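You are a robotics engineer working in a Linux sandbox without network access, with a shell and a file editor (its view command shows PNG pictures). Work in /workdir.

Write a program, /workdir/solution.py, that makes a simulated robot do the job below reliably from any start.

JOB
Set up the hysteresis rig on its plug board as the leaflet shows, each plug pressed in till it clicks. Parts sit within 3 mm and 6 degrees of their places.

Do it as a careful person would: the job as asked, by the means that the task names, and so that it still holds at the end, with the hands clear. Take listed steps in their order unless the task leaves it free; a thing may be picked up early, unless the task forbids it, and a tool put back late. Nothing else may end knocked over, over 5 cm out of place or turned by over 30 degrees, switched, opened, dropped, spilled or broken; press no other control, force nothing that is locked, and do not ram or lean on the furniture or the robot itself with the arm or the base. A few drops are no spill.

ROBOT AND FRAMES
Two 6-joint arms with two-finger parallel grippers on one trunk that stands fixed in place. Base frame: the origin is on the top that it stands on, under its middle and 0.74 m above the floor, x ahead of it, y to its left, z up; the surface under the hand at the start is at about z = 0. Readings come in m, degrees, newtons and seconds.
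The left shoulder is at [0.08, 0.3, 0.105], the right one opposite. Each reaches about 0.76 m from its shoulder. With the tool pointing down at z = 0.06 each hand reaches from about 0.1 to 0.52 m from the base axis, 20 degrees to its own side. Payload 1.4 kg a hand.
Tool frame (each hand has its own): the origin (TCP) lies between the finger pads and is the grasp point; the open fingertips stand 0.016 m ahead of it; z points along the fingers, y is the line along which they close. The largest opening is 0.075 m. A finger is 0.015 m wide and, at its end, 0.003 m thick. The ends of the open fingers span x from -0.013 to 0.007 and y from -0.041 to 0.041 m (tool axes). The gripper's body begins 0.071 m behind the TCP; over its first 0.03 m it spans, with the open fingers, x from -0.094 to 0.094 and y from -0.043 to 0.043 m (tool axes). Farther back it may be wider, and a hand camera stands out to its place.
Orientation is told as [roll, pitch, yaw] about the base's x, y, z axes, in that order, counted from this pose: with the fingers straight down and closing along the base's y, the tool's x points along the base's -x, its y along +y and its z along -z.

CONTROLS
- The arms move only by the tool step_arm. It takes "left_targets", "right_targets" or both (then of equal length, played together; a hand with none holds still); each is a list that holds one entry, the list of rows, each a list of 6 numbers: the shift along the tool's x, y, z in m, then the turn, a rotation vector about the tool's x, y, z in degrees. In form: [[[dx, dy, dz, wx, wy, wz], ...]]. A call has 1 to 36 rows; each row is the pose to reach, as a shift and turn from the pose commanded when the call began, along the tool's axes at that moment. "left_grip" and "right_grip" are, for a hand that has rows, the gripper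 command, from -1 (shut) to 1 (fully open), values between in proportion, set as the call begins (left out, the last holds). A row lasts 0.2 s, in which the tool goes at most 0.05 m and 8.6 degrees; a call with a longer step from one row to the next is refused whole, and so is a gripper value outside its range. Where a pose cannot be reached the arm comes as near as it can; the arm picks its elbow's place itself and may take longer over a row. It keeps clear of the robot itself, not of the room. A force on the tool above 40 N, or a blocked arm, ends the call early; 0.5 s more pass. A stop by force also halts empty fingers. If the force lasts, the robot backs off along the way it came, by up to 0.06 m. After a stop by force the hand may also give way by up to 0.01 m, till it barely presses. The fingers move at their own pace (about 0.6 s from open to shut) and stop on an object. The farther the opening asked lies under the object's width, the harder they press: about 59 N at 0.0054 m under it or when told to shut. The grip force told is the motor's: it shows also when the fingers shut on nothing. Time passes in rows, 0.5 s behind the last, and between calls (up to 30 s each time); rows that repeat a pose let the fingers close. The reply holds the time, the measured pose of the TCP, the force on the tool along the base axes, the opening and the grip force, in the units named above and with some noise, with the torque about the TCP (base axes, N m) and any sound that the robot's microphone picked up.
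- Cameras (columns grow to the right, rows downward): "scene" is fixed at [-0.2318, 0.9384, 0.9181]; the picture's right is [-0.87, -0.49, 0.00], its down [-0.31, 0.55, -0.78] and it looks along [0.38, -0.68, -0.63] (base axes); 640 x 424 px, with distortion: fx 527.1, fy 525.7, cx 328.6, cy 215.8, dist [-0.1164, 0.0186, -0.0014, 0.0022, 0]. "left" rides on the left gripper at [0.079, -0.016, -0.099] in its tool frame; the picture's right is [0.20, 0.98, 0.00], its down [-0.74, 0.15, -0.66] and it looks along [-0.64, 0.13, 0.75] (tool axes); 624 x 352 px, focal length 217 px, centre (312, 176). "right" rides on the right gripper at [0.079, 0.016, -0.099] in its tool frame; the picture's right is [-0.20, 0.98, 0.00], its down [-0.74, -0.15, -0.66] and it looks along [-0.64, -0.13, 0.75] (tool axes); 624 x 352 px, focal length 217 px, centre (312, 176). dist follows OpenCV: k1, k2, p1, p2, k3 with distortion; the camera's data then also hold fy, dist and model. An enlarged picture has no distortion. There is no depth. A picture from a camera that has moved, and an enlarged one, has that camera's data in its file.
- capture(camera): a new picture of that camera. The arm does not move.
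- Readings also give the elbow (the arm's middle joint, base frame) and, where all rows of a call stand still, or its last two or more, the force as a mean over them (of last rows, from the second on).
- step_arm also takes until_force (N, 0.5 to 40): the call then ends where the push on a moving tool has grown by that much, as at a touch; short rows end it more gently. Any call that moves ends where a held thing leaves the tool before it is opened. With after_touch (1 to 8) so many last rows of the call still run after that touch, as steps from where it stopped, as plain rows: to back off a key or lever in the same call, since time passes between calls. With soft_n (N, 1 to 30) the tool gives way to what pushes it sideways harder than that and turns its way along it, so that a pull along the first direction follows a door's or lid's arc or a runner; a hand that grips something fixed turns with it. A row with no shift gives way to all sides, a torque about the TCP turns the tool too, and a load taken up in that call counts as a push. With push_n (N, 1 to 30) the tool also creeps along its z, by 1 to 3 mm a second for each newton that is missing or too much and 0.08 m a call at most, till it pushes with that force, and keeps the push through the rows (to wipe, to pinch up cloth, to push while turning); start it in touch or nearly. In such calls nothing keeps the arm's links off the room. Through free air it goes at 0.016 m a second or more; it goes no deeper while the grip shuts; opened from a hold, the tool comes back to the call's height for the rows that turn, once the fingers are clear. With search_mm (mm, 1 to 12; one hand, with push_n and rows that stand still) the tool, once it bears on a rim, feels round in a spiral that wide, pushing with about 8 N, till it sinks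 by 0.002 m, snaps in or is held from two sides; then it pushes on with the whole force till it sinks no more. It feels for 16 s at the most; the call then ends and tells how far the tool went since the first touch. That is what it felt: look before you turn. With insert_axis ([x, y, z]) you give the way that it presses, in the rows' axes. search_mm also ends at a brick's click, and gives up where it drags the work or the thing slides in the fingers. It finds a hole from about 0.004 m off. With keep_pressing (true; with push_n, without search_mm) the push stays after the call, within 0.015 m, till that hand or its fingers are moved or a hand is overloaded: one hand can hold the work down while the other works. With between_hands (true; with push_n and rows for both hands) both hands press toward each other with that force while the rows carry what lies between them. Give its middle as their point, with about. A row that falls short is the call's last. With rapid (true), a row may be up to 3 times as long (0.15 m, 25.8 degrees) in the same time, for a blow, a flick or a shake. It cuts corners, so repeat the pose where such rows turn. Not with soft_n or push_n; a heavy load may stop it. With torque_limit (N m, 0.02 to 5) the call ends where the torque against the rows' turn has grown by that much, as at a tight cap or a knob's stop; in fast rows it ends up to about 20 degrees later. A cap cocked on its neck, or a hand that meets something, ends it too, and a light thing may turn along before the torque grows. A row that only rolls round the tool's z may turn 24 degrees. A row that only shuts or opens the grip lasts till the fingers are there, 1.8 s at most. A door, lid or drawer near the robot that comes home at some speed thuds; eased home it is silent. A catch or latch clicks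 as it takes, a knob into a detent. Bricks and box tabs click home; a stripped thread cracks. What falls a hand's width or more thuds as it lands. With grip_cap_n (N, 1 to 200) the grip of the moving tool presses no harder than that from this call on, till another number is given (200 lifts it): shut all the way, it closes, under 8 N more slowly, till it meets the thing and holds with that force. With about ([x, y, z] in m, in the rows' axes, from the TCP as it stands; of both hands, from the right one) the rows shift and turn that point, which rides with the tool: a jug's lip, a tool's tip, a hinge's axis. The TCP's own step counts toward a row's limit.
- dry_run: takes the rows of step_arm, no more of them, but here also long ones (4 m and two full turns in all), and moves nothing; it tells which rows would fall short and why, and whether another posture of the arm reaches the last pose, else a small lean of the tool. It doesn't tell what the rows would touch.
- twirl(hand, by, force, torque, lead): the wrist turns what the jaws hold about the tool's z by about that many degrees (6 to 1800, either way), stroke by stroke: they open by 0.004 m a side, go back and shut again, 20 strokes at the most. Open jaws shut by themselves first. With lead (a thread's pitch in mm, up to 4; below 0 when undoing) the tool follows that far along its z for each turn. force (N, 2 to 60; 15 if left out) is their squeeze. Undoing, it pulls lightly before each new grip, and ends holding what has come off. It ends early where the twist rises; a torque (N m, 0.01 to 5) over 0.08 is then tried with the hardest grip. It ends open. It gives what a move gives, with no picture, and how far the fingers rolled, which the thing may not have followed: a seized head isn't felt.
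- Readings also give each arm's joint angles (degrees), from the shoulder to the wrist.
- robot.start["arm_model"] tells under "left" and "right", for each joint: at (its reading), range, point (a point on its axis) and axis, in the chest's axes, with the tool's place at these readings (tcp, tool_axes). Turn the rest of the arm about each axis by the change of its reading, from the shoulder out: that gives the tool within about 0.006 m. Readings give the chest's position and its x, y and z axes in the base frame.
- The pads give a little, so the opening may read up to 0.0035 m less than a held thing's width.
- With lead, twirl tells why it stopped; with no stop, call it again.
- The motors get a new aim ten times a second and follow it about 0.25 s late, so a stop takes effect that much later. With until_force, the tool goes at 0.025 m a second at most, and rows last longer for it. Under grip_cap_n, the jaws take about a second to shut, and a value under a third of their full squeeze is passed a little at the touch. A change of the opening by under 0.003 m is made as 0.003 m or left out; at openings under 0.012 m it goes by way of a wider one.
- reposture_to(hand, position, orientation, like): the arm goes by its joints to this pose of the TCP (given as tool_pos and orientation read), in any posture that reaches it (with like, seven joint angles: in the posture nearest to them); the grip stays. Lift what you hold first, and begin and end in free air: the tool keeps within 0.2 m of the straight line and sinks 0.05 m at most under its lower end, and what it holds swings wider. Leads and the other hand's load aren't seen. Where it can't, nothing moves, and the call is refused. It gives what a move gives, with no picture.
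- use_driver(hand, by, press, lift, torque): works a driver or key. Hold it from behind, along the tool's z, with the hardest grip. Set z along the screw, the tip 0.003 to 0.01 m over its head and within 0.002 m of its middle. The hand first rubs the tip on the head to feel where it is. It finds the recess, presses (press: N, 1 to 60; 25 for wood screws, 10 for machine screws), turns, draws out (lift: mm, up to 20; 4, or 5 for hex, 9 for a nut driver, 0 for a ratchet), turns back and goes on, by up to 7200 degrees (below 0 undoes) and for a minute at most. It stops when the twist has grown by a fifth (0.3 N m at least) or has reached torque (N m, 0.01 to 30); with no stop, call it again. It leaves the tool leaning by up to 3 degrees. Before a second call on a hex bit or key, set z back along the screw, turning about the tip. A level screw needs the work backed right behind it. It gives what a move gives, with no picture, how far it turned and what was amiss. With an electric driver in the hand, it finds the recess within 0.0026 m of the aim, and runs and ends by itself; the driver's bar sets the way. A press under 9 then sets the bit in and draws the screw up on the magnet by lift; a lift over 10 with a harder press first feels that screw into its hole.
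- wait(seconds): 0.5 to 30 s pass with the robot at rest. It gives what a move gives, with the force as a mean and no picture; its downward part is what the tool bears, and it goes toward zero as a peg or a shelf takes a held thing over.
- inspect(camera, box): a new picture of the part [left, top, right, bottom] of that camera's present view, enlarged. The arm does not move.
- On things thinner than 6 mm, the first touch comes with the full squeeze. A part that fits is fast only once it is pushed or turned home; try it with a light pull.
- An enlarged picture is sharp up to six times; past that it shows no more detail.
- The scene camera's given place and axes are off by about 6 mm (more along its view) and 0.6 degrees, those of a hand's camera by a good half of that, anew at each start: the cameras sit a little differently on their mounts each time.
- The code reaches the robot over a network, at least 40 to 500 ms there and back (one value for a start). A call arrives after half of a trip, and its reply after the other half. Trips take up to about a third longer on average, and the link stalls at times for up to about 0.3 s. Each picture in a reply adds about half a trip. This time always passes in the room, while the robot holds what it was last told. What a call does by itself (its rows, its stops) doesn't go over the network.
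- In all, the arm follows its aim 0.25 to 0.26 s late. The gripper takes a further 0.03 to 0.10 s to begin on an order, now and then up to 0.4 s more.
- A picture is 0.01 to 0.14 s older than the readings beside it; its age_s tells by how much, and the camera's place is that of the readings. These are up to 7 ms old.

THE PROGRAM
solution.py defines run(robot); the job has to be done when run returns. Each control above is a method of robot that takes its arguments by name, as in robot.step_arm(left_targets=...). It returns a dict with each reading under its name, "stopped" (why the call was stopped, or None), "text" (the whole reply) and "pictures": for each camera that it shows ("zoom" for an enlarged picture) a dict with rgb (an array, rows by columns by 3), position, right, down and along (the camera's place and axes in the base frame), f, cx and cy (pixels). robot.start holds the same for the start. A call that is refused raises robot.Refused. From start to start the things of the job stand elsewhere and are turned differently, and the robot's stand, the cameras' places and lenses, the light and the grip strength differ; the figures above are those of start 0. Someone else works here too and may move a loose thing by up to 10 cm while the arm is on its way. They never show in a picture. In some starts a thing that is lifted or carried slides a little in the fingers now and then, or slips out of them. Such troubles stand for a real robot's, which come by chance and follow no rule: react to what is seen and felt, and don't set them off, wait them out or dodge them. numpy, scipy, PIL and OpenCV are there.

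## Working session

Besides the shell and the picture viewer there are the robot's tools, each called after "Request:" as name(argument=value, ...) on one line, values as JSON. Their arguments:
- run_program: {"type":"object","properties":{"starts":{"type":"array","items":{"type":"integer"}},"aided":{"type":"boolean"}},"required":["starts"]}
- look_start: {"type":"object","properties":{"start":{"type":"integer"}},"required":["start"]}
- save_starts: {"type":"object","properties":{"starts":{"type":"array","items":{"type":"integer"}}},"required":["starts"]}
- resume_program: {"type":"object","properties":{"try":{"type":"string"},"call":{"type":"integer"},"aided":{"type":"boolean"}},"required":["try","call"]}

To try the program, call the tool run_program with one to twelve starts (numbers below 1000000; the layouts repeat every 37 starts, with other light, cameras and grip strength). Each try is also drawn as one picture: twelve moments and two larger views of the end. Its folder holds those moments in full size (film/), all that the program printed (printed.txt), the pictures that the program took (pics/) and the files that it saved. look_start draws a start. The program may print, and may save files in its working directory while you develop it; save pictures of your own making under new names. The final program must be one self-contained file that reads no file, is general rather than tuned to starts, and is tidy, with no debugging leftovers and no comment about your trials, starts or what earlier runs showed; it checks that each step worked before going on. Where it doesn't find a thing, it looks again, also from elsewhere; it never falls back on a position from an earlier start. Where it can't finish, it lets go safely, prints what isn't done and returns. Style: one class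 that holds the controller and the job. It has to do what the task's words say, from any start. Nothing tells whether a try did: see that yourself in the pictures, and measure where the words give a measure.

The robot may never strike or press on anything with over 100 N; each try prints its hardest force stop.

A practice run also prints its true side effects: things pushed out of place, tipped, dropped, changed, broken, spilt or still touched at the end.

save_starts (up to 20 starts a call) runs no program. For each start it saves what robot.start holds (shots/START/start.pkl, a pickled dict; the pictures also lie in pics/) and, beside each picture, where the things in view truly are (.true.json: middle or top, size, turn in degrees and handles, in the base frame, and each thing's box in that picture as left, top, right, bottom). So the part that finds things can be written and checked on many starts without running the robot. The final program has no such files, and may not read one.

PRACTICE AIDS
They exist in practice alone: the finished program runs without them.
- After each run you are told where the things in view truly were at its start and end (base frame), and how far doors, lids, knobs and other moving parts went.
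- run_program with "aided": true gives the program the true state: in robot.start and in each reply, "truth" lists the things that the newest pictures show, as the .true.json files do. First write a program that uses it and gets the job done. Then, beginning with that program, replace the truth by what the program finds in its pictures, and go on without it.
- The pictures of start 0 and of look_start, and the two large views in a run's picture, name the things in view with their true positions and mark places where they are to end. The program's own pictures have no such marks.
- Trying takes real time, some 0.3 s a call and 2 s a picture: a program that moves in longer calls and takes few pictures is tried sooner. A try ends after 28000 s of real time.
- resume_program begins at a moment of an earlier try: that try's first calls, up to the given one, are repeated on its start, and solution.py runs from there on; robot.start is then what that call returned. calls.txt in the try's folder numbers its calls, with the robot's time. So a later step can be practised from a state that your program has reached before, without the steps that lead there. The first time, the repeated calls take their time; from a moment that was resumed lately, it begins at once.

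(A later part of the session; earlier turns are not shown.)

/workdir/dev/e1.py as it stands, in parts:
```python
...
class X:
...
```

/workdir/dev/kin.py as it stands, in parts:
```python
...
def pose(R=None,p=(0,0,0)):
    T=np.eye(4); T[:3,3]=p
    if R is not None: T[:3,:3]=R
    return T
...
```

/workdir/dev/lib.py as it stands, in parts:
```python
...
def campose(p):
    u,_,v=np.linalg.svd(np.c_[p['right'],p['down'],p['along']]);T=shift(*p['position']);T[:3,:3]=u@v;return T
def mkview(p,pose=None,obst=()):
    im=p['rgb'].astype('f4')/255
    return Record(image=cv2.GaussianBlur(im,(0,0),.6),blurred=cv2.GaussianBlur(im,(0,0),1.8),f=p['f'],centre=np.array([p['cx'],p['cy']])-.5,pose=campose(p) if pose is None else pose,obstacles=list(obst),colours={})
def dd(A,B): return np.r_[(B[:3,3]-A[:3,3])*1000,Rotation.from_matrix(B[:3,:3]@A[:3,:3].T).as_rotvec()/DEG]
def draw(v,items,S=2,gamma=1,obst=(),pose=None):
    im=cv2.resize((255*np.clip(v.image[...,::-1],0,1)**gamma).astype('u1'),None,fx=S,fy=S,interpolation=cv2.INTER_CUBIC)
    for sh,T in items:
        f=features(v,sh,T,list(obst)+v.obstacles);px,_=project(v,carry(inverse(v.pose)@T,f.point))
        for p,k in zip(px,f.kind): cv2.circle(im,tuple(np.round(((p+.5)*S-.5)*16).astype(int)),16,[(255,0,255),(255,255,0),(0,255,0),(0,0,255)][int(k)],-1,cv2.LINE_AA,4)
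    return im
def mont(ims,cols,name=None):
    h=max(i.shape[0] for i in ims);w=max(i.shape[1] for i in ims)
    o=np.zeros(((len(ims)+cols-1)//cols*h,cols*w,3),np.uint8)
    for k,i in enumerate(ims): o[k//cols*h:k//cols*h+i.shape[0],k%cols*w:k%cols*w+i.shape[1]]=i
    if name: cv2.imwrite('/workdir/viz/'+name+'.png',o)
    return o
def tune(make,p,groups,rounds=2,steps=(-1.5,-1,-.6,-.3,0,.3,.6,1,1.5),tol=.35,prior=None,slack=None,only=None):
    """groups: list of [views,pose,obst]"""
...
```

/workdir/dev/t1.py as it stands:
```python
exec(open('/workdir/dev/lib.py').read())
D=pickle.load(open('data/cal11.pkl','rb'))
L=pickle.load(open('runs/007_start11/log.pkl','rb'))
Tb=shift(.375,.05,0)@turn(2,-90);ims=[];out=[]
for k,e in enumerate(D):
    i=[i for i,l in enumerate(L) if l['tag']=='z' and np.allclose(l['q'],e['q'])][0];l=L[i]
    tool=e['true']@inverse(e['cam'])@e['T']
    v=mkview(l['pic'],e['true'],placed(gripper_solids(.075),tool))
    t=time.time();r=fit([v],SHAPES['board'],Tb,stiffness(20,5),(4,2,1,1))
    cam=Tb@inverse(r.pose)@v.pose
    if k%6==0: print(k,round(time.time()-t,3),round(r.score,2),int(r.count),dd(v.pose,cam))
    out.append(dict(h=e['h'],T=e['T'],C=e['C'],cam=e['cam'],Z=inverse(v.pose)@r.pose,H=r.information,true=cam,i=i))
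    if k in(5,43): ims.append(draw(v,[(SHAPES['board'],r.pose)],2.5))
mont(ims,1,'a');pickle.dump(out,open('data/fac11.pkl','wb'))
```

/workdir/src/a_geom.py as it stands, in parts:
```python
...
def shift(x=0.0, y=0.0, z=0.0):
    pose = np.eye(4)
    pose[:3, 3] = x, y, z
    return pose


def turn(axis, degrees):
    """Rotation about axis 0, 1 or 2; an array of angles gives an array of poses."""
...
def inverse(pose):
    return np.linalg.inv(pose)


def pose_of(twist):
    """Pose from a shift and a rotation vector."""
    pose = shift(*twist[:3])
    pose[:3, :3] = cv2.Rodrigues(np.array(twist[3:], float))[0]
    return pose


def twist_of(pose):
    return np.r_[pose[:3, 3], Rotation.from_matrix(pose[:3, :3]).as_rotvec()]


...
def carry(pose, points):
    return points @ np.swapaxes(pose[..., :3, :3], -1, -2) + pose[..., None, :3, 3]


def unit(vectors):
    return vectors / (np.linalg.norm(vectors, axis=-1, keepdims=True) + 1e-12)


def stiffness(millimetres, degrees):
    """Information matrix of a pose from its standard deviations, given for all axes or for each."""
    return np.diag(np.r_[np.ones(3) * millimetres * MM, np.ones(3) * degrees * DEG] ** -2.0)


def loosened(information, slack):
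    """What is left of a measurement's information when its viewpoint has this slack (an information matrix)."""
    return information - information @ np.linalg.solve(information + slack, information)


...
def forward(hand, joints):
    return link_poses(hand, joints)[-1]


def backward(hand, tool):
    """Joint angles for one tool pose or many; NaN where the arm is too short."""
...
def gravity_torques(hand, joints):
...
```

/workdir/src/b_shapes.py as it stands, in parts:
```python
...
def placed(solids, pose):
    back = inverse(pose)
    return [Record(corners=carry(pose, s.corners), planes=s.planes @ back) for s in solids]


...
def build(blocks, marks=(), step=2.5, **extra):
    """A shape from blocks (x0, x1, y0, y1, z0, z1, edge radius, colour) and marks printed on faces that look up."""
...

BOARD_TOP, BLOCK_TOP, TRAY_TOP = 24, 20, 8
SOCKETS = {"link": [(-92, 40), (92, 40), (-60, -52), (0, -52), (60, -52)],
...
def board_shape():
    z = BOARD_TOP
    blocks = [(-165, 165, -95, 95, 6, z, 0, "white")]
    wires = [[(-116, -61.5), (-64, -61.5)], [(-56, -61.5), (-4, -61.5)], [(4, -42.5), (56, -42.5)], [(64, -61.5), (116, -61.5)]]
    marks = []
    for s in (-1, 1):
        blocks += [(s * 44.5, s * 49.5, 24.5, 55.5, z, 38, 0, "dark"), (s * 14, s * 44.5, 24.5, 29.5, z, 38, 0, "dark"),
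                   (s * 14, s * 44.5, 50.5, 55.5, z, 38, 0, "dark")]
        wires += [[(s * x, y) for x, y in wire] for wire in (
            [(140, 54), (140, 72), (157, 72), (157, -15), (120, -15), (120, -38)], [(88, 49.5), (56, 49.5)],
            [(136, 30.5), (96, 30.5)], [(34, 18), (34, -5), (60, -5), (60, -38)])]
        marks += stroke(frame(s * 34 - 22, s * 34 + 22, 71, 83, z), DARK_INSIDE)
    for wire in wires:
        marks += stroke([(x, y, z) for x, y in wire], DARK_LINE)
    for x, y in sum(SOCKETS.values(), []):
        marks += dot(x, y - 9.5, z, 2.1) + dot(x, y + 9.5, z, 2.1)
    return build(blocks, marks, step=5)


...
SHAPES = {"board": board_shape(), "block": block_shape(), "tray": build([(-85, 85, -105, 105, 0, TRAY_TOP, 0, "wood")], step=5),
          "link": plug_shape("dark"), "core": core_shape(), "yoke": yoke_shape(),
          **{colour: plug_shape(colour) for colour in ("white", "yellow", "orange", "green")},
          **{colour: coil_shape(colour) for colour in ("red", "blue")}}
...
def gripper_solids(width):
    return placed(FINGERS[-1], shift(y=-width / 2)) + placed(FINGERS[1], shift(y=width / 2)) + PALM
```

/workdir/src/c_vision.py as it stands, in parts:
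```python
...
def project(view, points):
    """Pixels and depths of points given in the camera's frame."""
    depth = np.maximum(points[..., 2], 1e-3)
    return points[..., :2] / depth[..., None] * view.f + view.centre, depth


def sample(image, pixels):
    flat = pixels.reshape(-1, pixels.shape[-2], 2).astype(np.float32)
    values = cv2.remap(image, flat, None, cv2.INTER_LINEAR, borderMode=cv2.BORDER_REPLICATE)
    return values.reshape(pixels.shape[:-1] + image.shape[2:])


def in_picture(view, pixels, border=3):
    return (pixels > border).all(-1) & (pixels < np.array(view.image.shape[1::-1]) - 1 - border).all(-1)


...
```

```bash
cd /workdir; python3 - <<'E'
s=open('src/b_shapes.py').read()
s=s.replace("= 24, 20, 8","= 26, 20, 8").replace("95, 6, z, 0","95, 10, z, 0").replace("44.5","44.7").replace("29.5","29.3").replace("50.5","50.7")
open('src/b_shapes.py','w').write(s)
s=open('dev/t1.py').read().replace("r=fit([v],SHAPES['board'],Tb,","r=fit([v],SHAPES['board'],Tb@shift(z=-.002),").replace("if k%6==0","if 0")
open('dev/t1.py','w').write(s)
E
python3 dev/t1.py
cat > dev/t3.py <<'E'
exec(open('/workdir/dev/lib.py').read())
from scipy.optimize import least_squares
F=pickle.load(open('data/fac11.pkl','rb'))
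Tb=shift(.375,.05,0)@turn(2,-90)
for e in F:
    e['q']=backward(e['h'],e['T']);e['tq']=gravity_torques(e['h'],e['q']);e['M']=inverse(e['T'])@e['cam'];e['dq']=backward(e['h'],e['C'])-e['q']
    Hc=loosened(e['H'],stiffness(.3,.05));e['S']=np.linalg.cholesky(Hc).T
for h in HANDS:
    d=[e for e in F if e['h']==h];M=sum(e['M'] for e in d)/len(d)
    for e in d: e['M']=M; e['q']=backward(h,e['cam']@inverse(M))
names=['base','off','cam','sag','play','fric','base2']
sig=dict(base=[5,5,5,2,2,2],off=[3]*6,cam=[5,5,5,.5,.5,.5],sag=[1]*6,play=[.5]*6,fric=[.5]*6,base2=[3,3,3,.5,.5,.5])
U=np.r_[[MM]*3,[DEG]*3]
def model(P,e):
    k=HANDS.index(e['h']);g=lambda n:P[n][k]
    q=e['q']+g('off')+g('sag')*e['tq']+g('play')*np.tanh(e['tq']/.03)+g('fric')*np.sign(e['dq'])
    return pose_of(P['base'][0]*U)@pose_of(g('base2')*U)@forward(e['h'],q)@e['M']@pose_of(g('cam')*U)
for use in (names[:3],names[:4],names[:5],names[:4]+['fric'],names[:4]+['base2']):
    def unpack(x): 
        P={n:np.zeros((2,6)) for n in names}
        for i,n in enumerate(use):P[n]=x[12*i:12*i+12].reshape(2,6)*sig[n]
        return P
    def res(x):
        P=unpack(x);return np.r_[np.concatenate([e['S']@twist_of(inverse(e['Z'])@inverse(model(P,e))@Tb) for e in F]),x]
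    s=least_squares(res,np.zeros(12*len(use)),max_nfev=8);P=unpack(s.x)
    E=np.array([dd(model(P,e)@inverse(e['M']),Tb@inverse(e['Z'])@inverse(e['M'])) for e in F])
    print(use,'chi',np.sqrt(np.mean(s.fun[:6*len(F)]**2)).round(2),'rms',np.sqrt((E**2).mean(0)))
    for n in use: print('   ',n,P[n][0],P[n][1] if n!='base' else '')
E
python3 dev/t3.py
```

```text
['base', 'off', 'cam'] chi 1.98 rms [0.78 0.83 0.81 0.16 0.17 0.13]
    base [-4.68  1.02 -3.23 -0.07 -1.05  0.48] 
    off [ 0.19  0.96  0.35 -2.56  2.25 -0.9 ] [-0.26  0.86  0.1  -0.74  1.25  0.94]
    cam [-3.59 -0.91  8.62  0.03 -0.27 -0.11] [ 0.39 -0.89 -0.82 -0.31 -0.21 -0.23]
['base', 'off', 'cam', 'sag'] chi 1.59 rms [0.63 0.64 0.71 0.09 0.12 0.14]
    base [-3.72  0.68 -1.54 -0.08 -1.17  0.47] 
    off [ 0.16  0.31  0.39 -2.43  2.23 -0.84] [-0.15  0.35 -0.2  -0.8   1.25  0.83]
    cam [-3.52 -2.82 11.04  0.07 -0.29 -0.13] [ 0.59 -2.66  1.27 -0.3  -0.2  -0.22]
    sag [0.   0.05 0.03 0.21 1.21 0.  ] [-0.    0.04  0.1   0.23  0.65  0.  ]
['base', 'off', 'cam', 'sag', 'play'] chi 1.53 rms [0.61 0.6  0.7  0.09 0.12 0.13]
    base [-3.8   1.02 -1.46 -0.06 -1.18  0.47] 
    off [ 0.12  0.35  0.35 -2.7   2.21 -0.81] [-0.2   0.31 -0.06 -0.79  1.23  0.86]
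    cam [-3.49 -2.94 11.24  0.07 -0.29 -0.13] [ 0.54 -2.6   1.18 -0.29 -0.19 -0.22]
    sag [ 0.    0.05  0.03  0.22  0.52 -0.  ] [0.   0.04 0.08 0.24 0.17 0.  ]
    play [0.   0.01 0.01 0.26 0.14 0.  ] [-0.    0.01 -0.   -0.04  0.1   0.  ]
['base', 'off', 'cam', 'sag', 'fric'] chi 1.49 rms [0.61 0.62 0.69 0.09 0.11 0.12]
    base [-3.78  0.55 -1.61 -0.09 -1.18  0.49] 
    off [ 0.16  0.35  0.26 -2.35  2.2  -0.86] [-0.17  0.36 -0.23 -0.81  1.25  0.81]
    cam [-3.42 -2.96 11.18  0.06 -0.3  -0.15] [ 0.55 -2.68  1.2  -0.31 -0.19 -0.21]
    sag [-0.    0.05  0.04  0.22  1.33  0.  ] [ 0.    0.04  0.1   0.24  0.7  -0.  ]
    fric [-0.01 -0.01 -0.01 -0.01  0.04 -0.07] [ 0.   -0.02 -0.03 -0.    0.03 -0.06]
['base', 'off', 'cam', 'sag', 'base2'] chi 1.52 rms [0.69 0.54 0.72 0.08 0.12 0.13]
    base [-2.79  0.59 -2.29  0.05 -1.02  0.47] 
    off [ 0.18 -0.11  0.17 -2.17  2.24 -0.92] [-0.16  0.15  0.26 -0.92  1.24  0.86]
    cam [-3.45 -1.94  9.73  0.04 -0.3  -0.14] [ 0.45 -2.67  1.18 -0.3  -0.19 -0.21]
    sag [ 0.    0.05  0.05  0.06  0.88 -0.  ] [ 0.    0.05  0.06  0.26  0.73 -0.  ]
    base2 [-0.59 -0.8  -1.94  0.13  0.12  0.07] [-0.43  1.02  1.13 -0.13 -0.18 -0.04]
```

```bash
cd /workdir; python3 - <<'E'
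s=open('src/b_shapes.py').read()
s+='''def fingers_shape(width, sections=((15.5, -4, 2.5), (0, -19, 5.2), (-14, -32, 8), (-25, -42, 12), (-45, -70, 20)), front=7, recess=(0, 0, 0, 0.4, 2.2)):
    """The two fingers' edges that the hand's camera sees, from their cross-sections (z, back edge, thickness)."""
    edges = []
    for side in (-1, 1):
        rings = np.array([[(front, r, z), (front, thick, z), (back, thick, z), (back, r, z)] for (z, back, thick), r in zip(sections, recess)], float)
        rings[..., 1] = (rings[..., 1] + width / MM / 2) * side
        lines = [(rings[0, 0], rings[0, 1], (1, 0, 0), (0, 0, 1)), (rings[0, 0], rings[0, 3], (0, -side, 0), (0, 0, 1))]
        for a, b in zip(rings, rings[1:]):
            lines += [(a[1], b[1], (1, 0, 0), unit(np.cross(a[1] - b[1], (side, 0, 0)))),
                      (a[3], b[3], (0, -side, 0), unit(np.cross(a[3] - b[3], (0, 1, 0))))]
        for start, end, a, b in lines:
            count = max(2, round(np.linalg.norm(end - start) / 1.5))
            edges += [np.r_[(start + (end - start) * (i + 0.5) / count) * MM, unit(end - start), a, b, 0] for i in range(count)]
    return Record(edges=np.array(edges), colours=np.full(len(edges), "dark"), marks=np.zeros((0, 7)), solids=[])


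'''
open('src/b_shapes.py','w').write(s)
E
cat > dev/t4.py <<'E'
exec(open('/workdir/dev/lib.py').read())
def reading(r,h):
    T=shift(*r[h+'_tool_pos']);T[:3,:3]=Rotation.from_euler('xyz',r[h+'_orientation'],degrees=True).as_matrix()@DOWN[:3,:3];return T
F=pickle.load(open('data/fac11.pkl','rb'))
L=pickle.load(open('runs/007_start11/log.pkl','rb'))
U=np.r_[[MM]*3,[DEG]*3]
cam=dict(left=[-3.5,-2.8,11,.07,-.29,-.13],right=[.59,-2.66,1.27,-.3,-.2,-.22])
ims=[]
for i in (11,21,65,77):
    l=L[i];M=inverse(l['T'])@campose(l['pic'])@pose_of(np.array(cam[l['h']])*U)
    v=mkview(l['pic'],M);ims.append(draw(v,[(fingers_shape(.075),np.eye(4))],1.5,.6))
mont(ims,2,'a')
E
python3 dev/t4.py
```

```text
(no output)
```

View /workdir/viz/a.png

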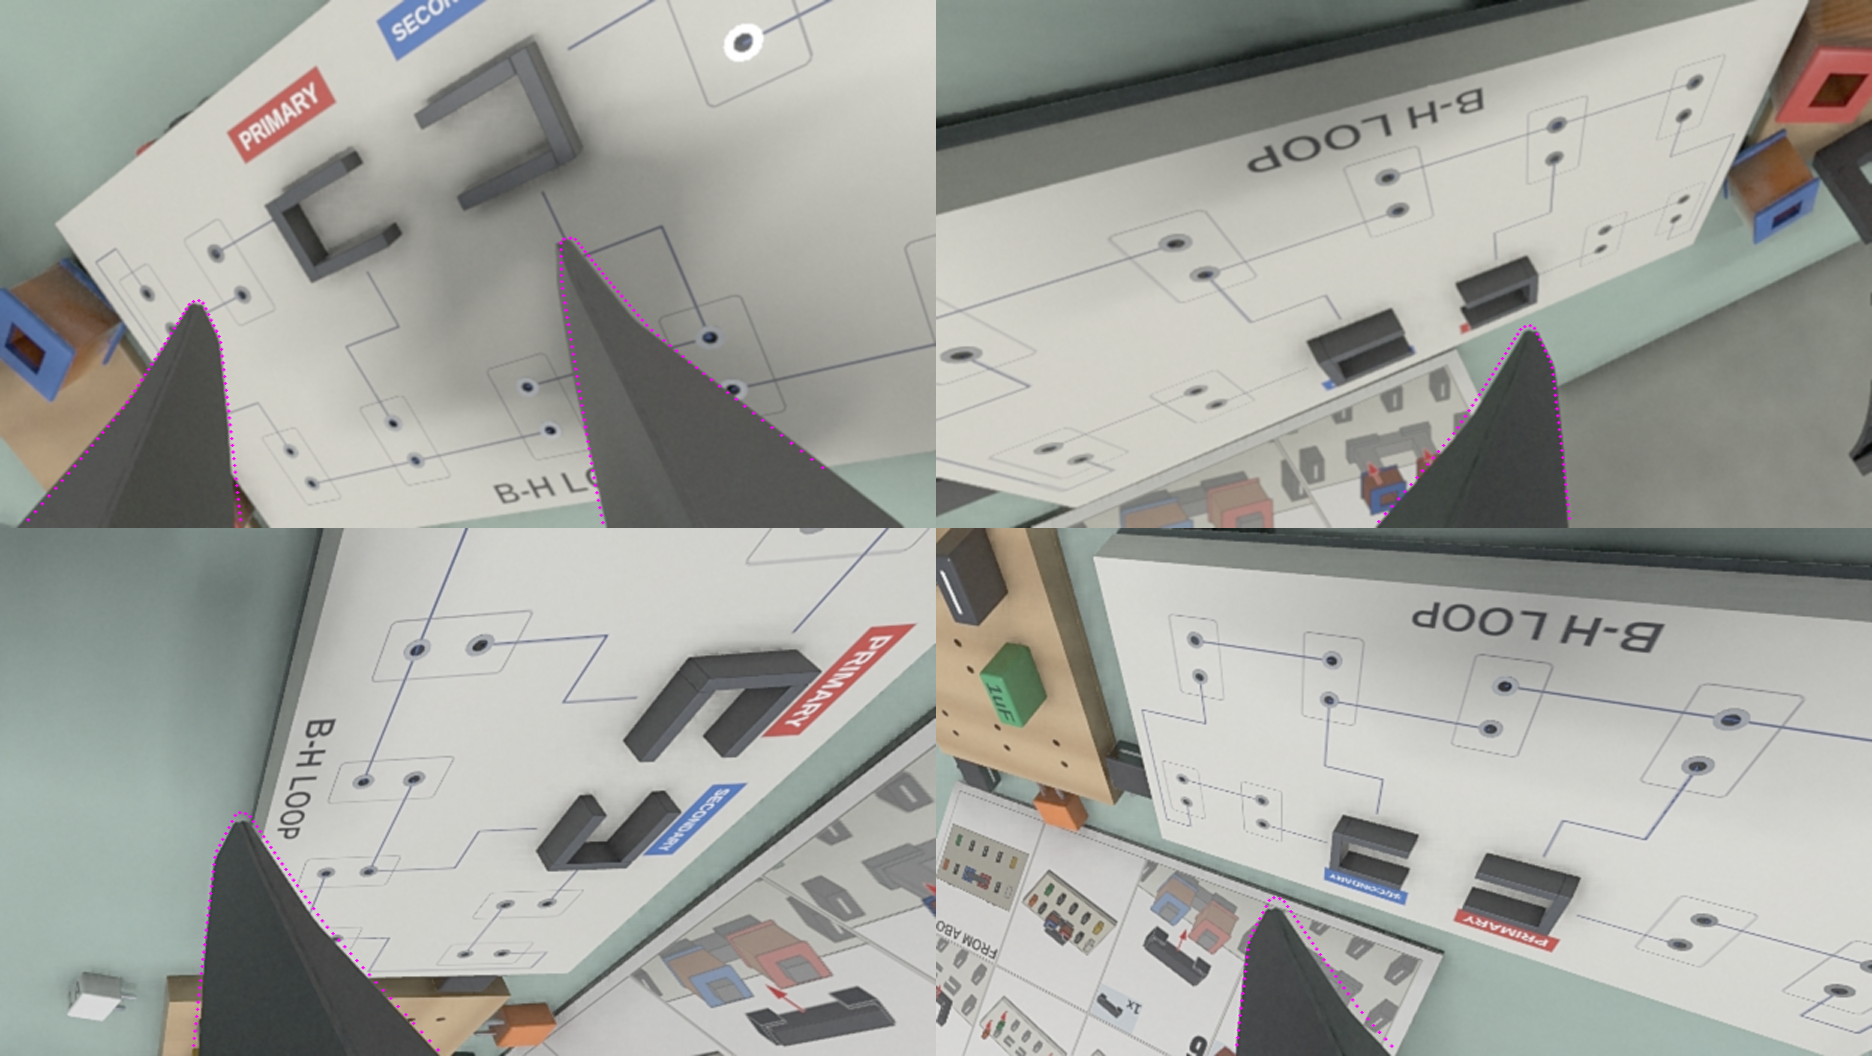

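```bash
cd /workdir; cat >> dev/lib.py <<'E'
def reading(r,h):
    T=shift(*r[h+'_tool_pos']);T[:3,:3]=Rotation.from_euler('xyz',r[h+'_orientation'],degrees=True).as_matrix()@DOWN[:3,:3];return T
E
cat > dev/t4.py <<'E'
exec(open('/workdir/dev/lib.py').read())
from scipy.optimize import least_squares
p=json.load(open('runs/004_start11/pics/001_zoom.json'));p['rgb']=cv2.imread('runs/004_start11/pics/001_zoom.png')[...,::-1]
v=mkview(p)
def ray(u): return v.pose[:3,:3]@np.r_[(np.array(u)-v.centre)/v.f,1]
o=v.pose[:3,3]
bl=o+ray((121,404))*(-o[2]/ray((121,404))[2]);b2=o+ray((455,337))*(-o[2]/ray((455,337))[2]);d=unit(b2-bl)
tl=o+ray((69,109))*((bl-o)@d/(ray((69,109))@d));tr=o+ray((538,22))*((tl[2]-o[2])/ray((538,22))[2])
print(bl*1000,d,tl*1000,tr*1000,np.linalg.norm(tl-bl),np.linalg.norm(tl-tr),np.degrees(np.arcsin(tl[2]/np.linalg.norm(tl-bl))))
F=pickle.load(open('data/fac11.pkl','rb'))
L=pickle.load(open('runs/007_start11/log.pkl','rb'))
V=[mkview(L[e['i']-1]['pic'],e['true'],placed(gripper_solids(.075),e['true']@inverse(e['cam'])@e['T'])) for e in F]
W,H=np.linalg.norm(tl-tr)*500,np.linalg.norm(tl-bl)*1000
mk=lambda W,H:build([(-W,W,0,H,-2,0,0,'white')],step=5)
T=np.eye(4);T[:3,0]=d;T[:3,1]=unit(tl-bl);T[:3,2]=np.cross(d,T[:3,1]);T[:3,3]=bl+d*W/1000
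T=fit(V,mk(W,H),T,stiffness(50,10),(20,15,10,5,3)).pose
G=[[V,T,[]]];p=tune(mk,dict(W=round(W),H=round(H)),G,3,steps=(-8,-4,-2,-1,0,1,2,4,8),tol=.7);T=G[0][1];print(T.round(4).tolist())
S=3;X,Y=np.meshgrid(np.arange(-230,230,1/S),np.arange(310,-15,-1/S));P=carry(T,np.c_[X.ravel(),Y.ravel(),0*X.ravel()]*MM)
acc=[]
for w in V[::2]+[mkview(L[e['i']]['pic'],e['true'],placed(gripper_solids(.075),e['true']@inverse(e['cam'])@e['T'])) for e in F[::2]]:
    px,z=project(w,carry(inverse(w.pose),P));im=sample(w.image,px.reshape(*X.shape,2));im[~(in_picture(w,px)&(z/w.f<.0015)).reshape(X.shape)|(im.max(2)<.3)]=np.nan;acc.append(im.astype('f2'))
o=(np.nan_to_num(np.nanmedian(np.array(acc),0))[...,::-1].astype('f4')*255).astype('u1').copy()
for x in range(-220,221,20): cv2.putText(o,str(x),((x+230)*S-10,20),0,.4,(0,0,255));cv2.line(o,((x+230)*S,22),((x+230)*S,40),(0,0,255))
for y in range(0,300,20): cv2.putText(o,str(y),(0,(310-y)*S),0,.4,(0,0,255));cv2.line(o,(22,(310-y)*S),(40,(310-y)*S),(0,0,255))
cv2.imwrite('viz/a.png',o)
E
python3 dev/t4.py 2>&1 | grep -v Warn
cat > dev/t5.py <<'E'
exec(open('/workdir/dev/lib.py').read())
G=[]
for s in range(12):
    d=pickle.load(open(f'shots/{s}/start.pkl','rb'))
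    for h in HANDS:
        p=d['pictures'][h];v=mkview(p,inverse(reading(d,h))@campose(p))
        T=fit([v],fingers_shape(.075),np.eye(4),stiffness(10,.4),(12,8,5,3,2,1)).pose
        G.append([[v],T,[]])
def mk(z0,b0,t0,b1,t1,z2,b2,t2,b3,t3,b4,t4): return fingers_shape(.075,((z0,-b0,t0),(0,-b1,t1),(-z2,-b2,t2),(-25,-b3,t3),(-45,-b4,t4)))
tune(mk,dict(z0=15.5,b0=4,t0=2.5,b1=19,t1=5.2,z2=14,b2=32,t2=8,b3=42,t3=12,b4=70,t4=20),G,3,prior=stiffness(10,.05))
E=np.array([twist_of(g[1]) for g in G])/np.r_[[MM]*3,[DEG]*3];print(E[:,:3].T.round(1));print(E[0::2].mean(0),E[1::2].mean(0),E.std(0))
E
python3 dev/t5.py
```

```text
{'z0': 15.8, 'b0': 5.5, 't0': 2.5, 'b1': 20.5, 't1': 4.9, 'z2': 15, 'b2': 31.4, 't2': 8, 'b3': 40.5, 't3': 12.3, 'b4': 68.5, 't4': 20} 0.715
{'z0': 17.3, 'b0': 6.5, 't0': 2.2, 'b1': 20.8, 't1': 4.9, 'z2': 15.6, 'b2': 31.4, 't2': 8.3, 'b3': 39.0, 't3': 12.3, 'b4': 67.0, 't4': 20} 0.785
{'z0': 17.6, 'b0': 5.5, 't0': 2.2, 'b1': 20.8, 't1': 4.9, 'z2': 15.6, 'b2': 31.7, 't2': 8.3, 'b3': 38.7, 't3': 12.3, 'b4': 65.5, 't4': 20} 0.805
[[  3.7   0.7  -3.4  -4.7  -2.5  -2.4   1.1   4.2   3.5   4.9   1.6  -0.1   0.7   3.4  -1.5  -1.5   6.2  -0.5   0.   -0.3  -2.7  -0.9   6.4  -1.8]
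 [ -0.3   0.5   1.8   0.1   2.8  -1.4   0.7   4.8  -0.5   1.1  -0.6   1.7  -0.4  -0.5   5.9  -0.5   1.8  -0.9   2.9   1.   -0.6   0.8   3.1   0.1]
 [ -2.1  -3.4  -4.7   0.9  -2.    3.2  -5.6  -3.3  -5.2  -4.6  -1.   -2.4  -3.8  -6.7   1.5   0.3 -10.7  -5.   -8.3  -5.5  -3.3   0.8 -14.   -4.8]]
[ 1.08  1.39 -4.94 -0.07 -1.6   1.13] [ 0.08  0.56 -2.55 -0.08 -1.51 -0.95] [3.01 1.8  3.79 0.16 0.18 1.09]
```

View /workdir/viz/a.png

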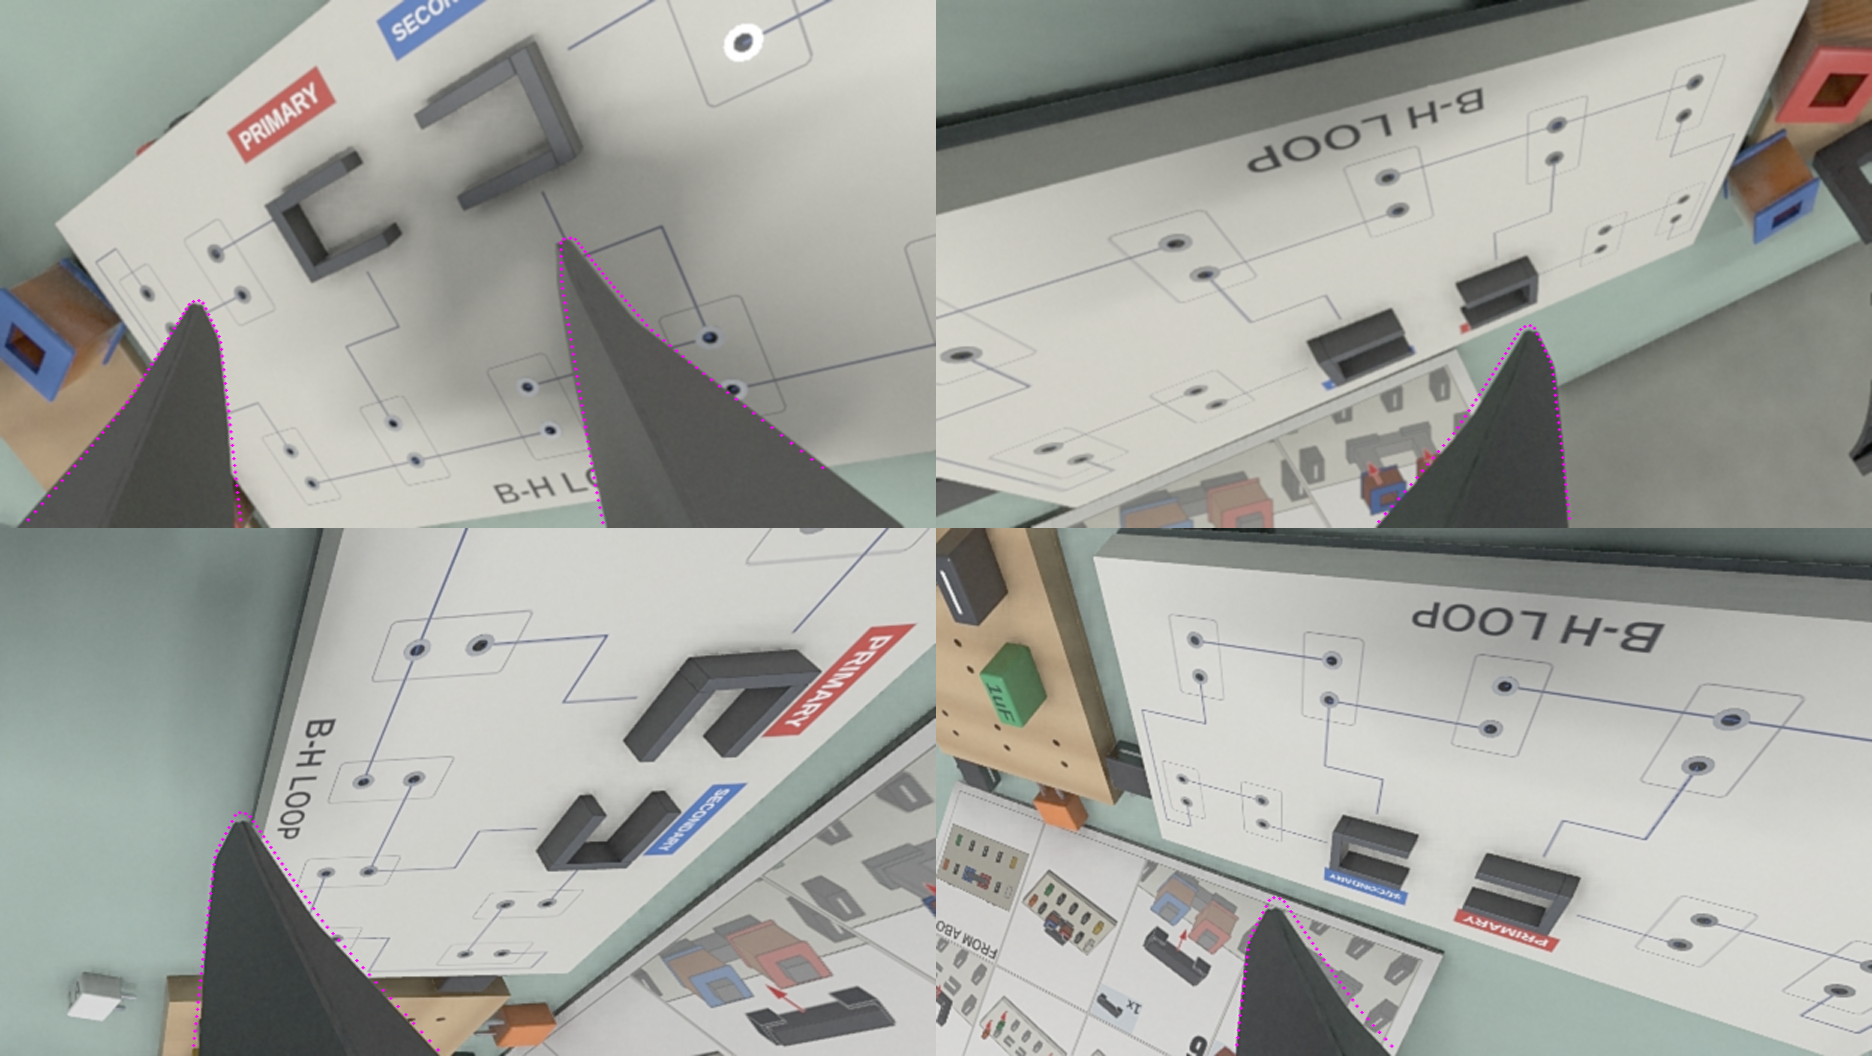

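```bash
cd /workdir; sed -i 's/^S=3;/S=2;/; s/for w in V\[::2\]+\[mkview(L\[e\[.i.\]\]\[.pic.\],e\[.true.\],placed(gripper_solids(.075),e\[.true.\]@inverse(e\[.cam.\])@e\[.T.\])) for e in F\[::2\]\]:/for w in V[::3]:/' dev/t4.py; sed -i "s/for e in F\]$/for e in F[::2]]/; s/V\[::3\]/V[::2]/" dev/t4.py; python3 -u dev/t4.py 2>&1 | grep -v Warn
```

```text
[534.47  61.86   0.  ] [-0.03 -1.    0.  ] [696.44  56.55 247.3 ] [ 684.18 -370.12  247.3 ] 0.2956685439487857 0.42684778644319626 56.76157713639253
{'W': 213, 'H': 295} 0.631
{'W': 213, 'H': 295} 0.621
{'W': 213, 'H': 295} 0.621
[[-0.0152, 0.4991, -0.8664, 0.5254], [-0.9999, -0.013, 0.01, -0.15], [-0.0062, 0.8665, 0.4992, 0.0036], [0.0, 0.0, 0.0, 1.0]]
  o=(np.nan_to_num(np.nanmedian(np.array(acc),0))[...,::-1].astype('f4')*255).astype('u1').copy()
```

View /workdir/viz/a.png

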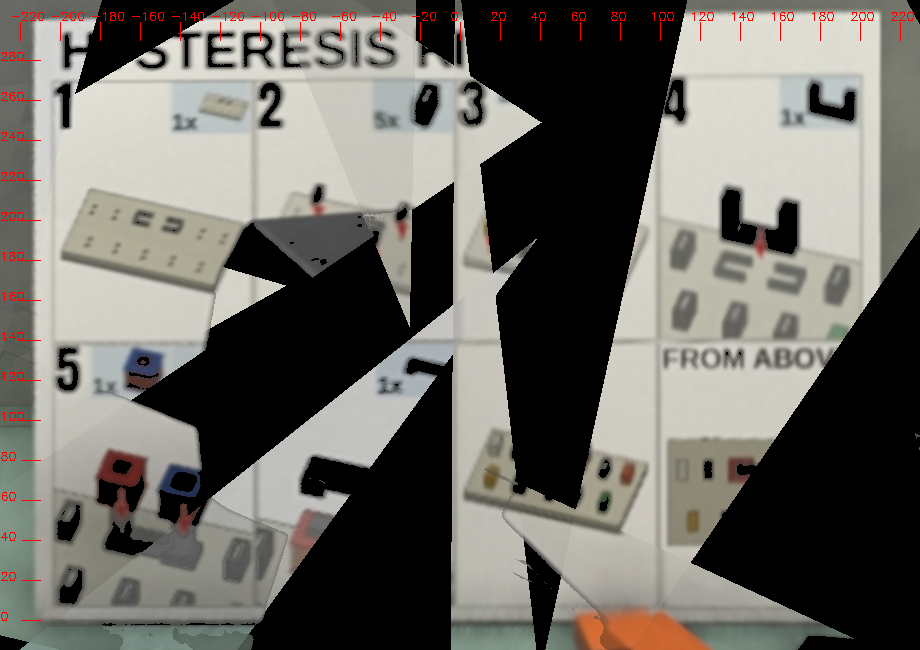

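Request:
save_starts(starts=[12,13,14,15,16,17,18,19,20,21,22,23,24])

```text
shots/12: start.pkl, pics/000_scene.true.json, pics/000_right.true.json, pics/000_left.true.json
shots/13: start.pkl, pics/000_scene.true.json, pics/000_right.true.json, pics/000_left.true.json
shots/14: start.pkl, pics/000_scene.true.json, pics/000_right.true.json, pics/000_left.true.json
shots/15: start.pkl, pics/000_scene.true.json, pics/000_right.true.json, pics/000_left.true.json
shots/16: start.pkl, pics/000_scene.true.json, pics/000_right.true.json, pics/000_left.true.json
shots/17: start.pkl, pics/000_scene.true.json, pics/000_right.true.json, pics/000_left.true.json
shots/18: start.pkl, pics/000_scene.true.json, pics/000_right.true.json, pics/000_left.true.json
shots/19: start.pkl, pics/000_scene.true.json, pics/000_right.true.json, pics/000_left.true.json
shots/20: start.pkl, pics/000_scene.true.json, pics/000_right.true.json, pics/000_left.true.json
shots/21: start.pkl, pics/000_scene.true.json, pics/000_right.true.json, pics/000_left.true.json
shots/22: start.pkl, pics/000_scene.true.json, pics/000_right.true.json, pics/000_left.true.json
shots/23: start.pkl, pics/000_scene.true.json, pics/000_right.true.json, pics/000_left.true.json
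shots/24: start.pkl, pics/000_scene.true.json, pics/000_right.true.json, pics/000_left.true.json
```

```bash
cd /workdir; cat > dev/t4.py <<'E'
exec(open('/workdir/dev/lib.py').read())
ims=[]
for s in range(25):
    d=pickle.load(open(f'shots/{s}/start.pkl','rb'));p=d['pictures']['scene'];T=inverse(campose(p))
    P=np.array([[.525,.062,0],[.525,-.362,0],[.677,-.362,.264],[.677,.062,.264]])
    K=np.array([[p['f'],0,p['cx']],[0,p['fy'],p['cy']],[0,0,1]])
    uv=cv2.projectPoints(carry(T,P),np.zeros(3),np.zeros(3),K,p['dist'])[0]
    im=p['rgb'][...,::-1].copy();cv2.polylines(im,[uv.astype(int)],True,(0,0,255),2);cv2.putText(im,str(s),(5,30),0,1,(0,0,255),2)
    ims.append(cv2.resize(im,None,fx=.6,fy=.6,interpolation=cv2.INTER_AREA))
    if s>=12:
        t=json.load(open(f'shots/{s}/pics/000_scene.true.json'))['things']
        print(s,' | '.join(f"{x['name'][:7]} {int(x['centre'][0]*1000)},{int(x['centre'][1]*1000)} y{x['yaw']:.0f} t{x['tilt']}" for x in t if x['tilt'] not in(0,90) and x['tilt']>20 or 'board' in x['name'] or 'block' in x['name'] or (x['tilt']==90 and 'plug' not in x['name'])or (x['tilt']==0 and x['name'].endswith('plug') and x['centre'][2]!=.027)))
mont(ims,5,'a')
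E
python3 dev/t4.py
```

```text
12 plug bo 365,60 y-90 t0 | coil bo 365,355 y-99 t0 | plug bl 355,-247 y-87 t0
13 plug bo 325,-50 y-90 t0 | ferrite 449,164 y74 t90 | link pl 282,-237 y90 t55 | plug bl 305,-340 y-90 t0
14 plug bo 270,31 y-6 t0 | plug bl 305,-290 y-90 t0 | coil bo 281,299 y-80 t0
15 plug bo 325,0 y-90 t0 | ferrite 337,432 y-159 t90 | capacit 254,-187 y90 t55 | coil bo 315,296 y-88 t0 | plug bl 305,-290 y-90 t0
16 plug bo 293,-3 y-93 t0 | plug bl 268,-287 y-90 t0
17 plug bo 271,-51 y-133 t0 | plug bl 305,-340 y-90 t0 | coil bo 306,247 y-96 t0
18 plug bo 388,48 y-90 t0 | fuse pl 315,-139 y-87 t48 | capacit 400,-138 y-88 t50 | plug bl 355,-240 y-90 t0 | coil bo 350,350 y-91 t0
19 plug bo 263,34 y-23 t0 | coil bo 327,340 y-96 t0 | plug bl 305,-240 y-90 t0
20 plug bo 318,-55 y166 t0 | coil bo 431,283 y-95 t0 | plug bl 366,-334 y-104 t0
21 plug bo 282,107 y-91 t0 | coil bo 255,390 y-90 t0 | plug bl 255,-190 y-90 t0
22 plug bo 334,111 y-89 t0 | coil bo 296,391 y-83 t0 | plug bl 305,-190 y-90 t0
23 plug bo 257,11 y162 t0 | coil bo 314,290 y-86 t0 | plug bl 303,-303 y-94 t0
24 plug bo 271,-22 y3 t0 | plug bl 305,-340 y-90 t0 | coil bo 285,218 y-94 t0
```

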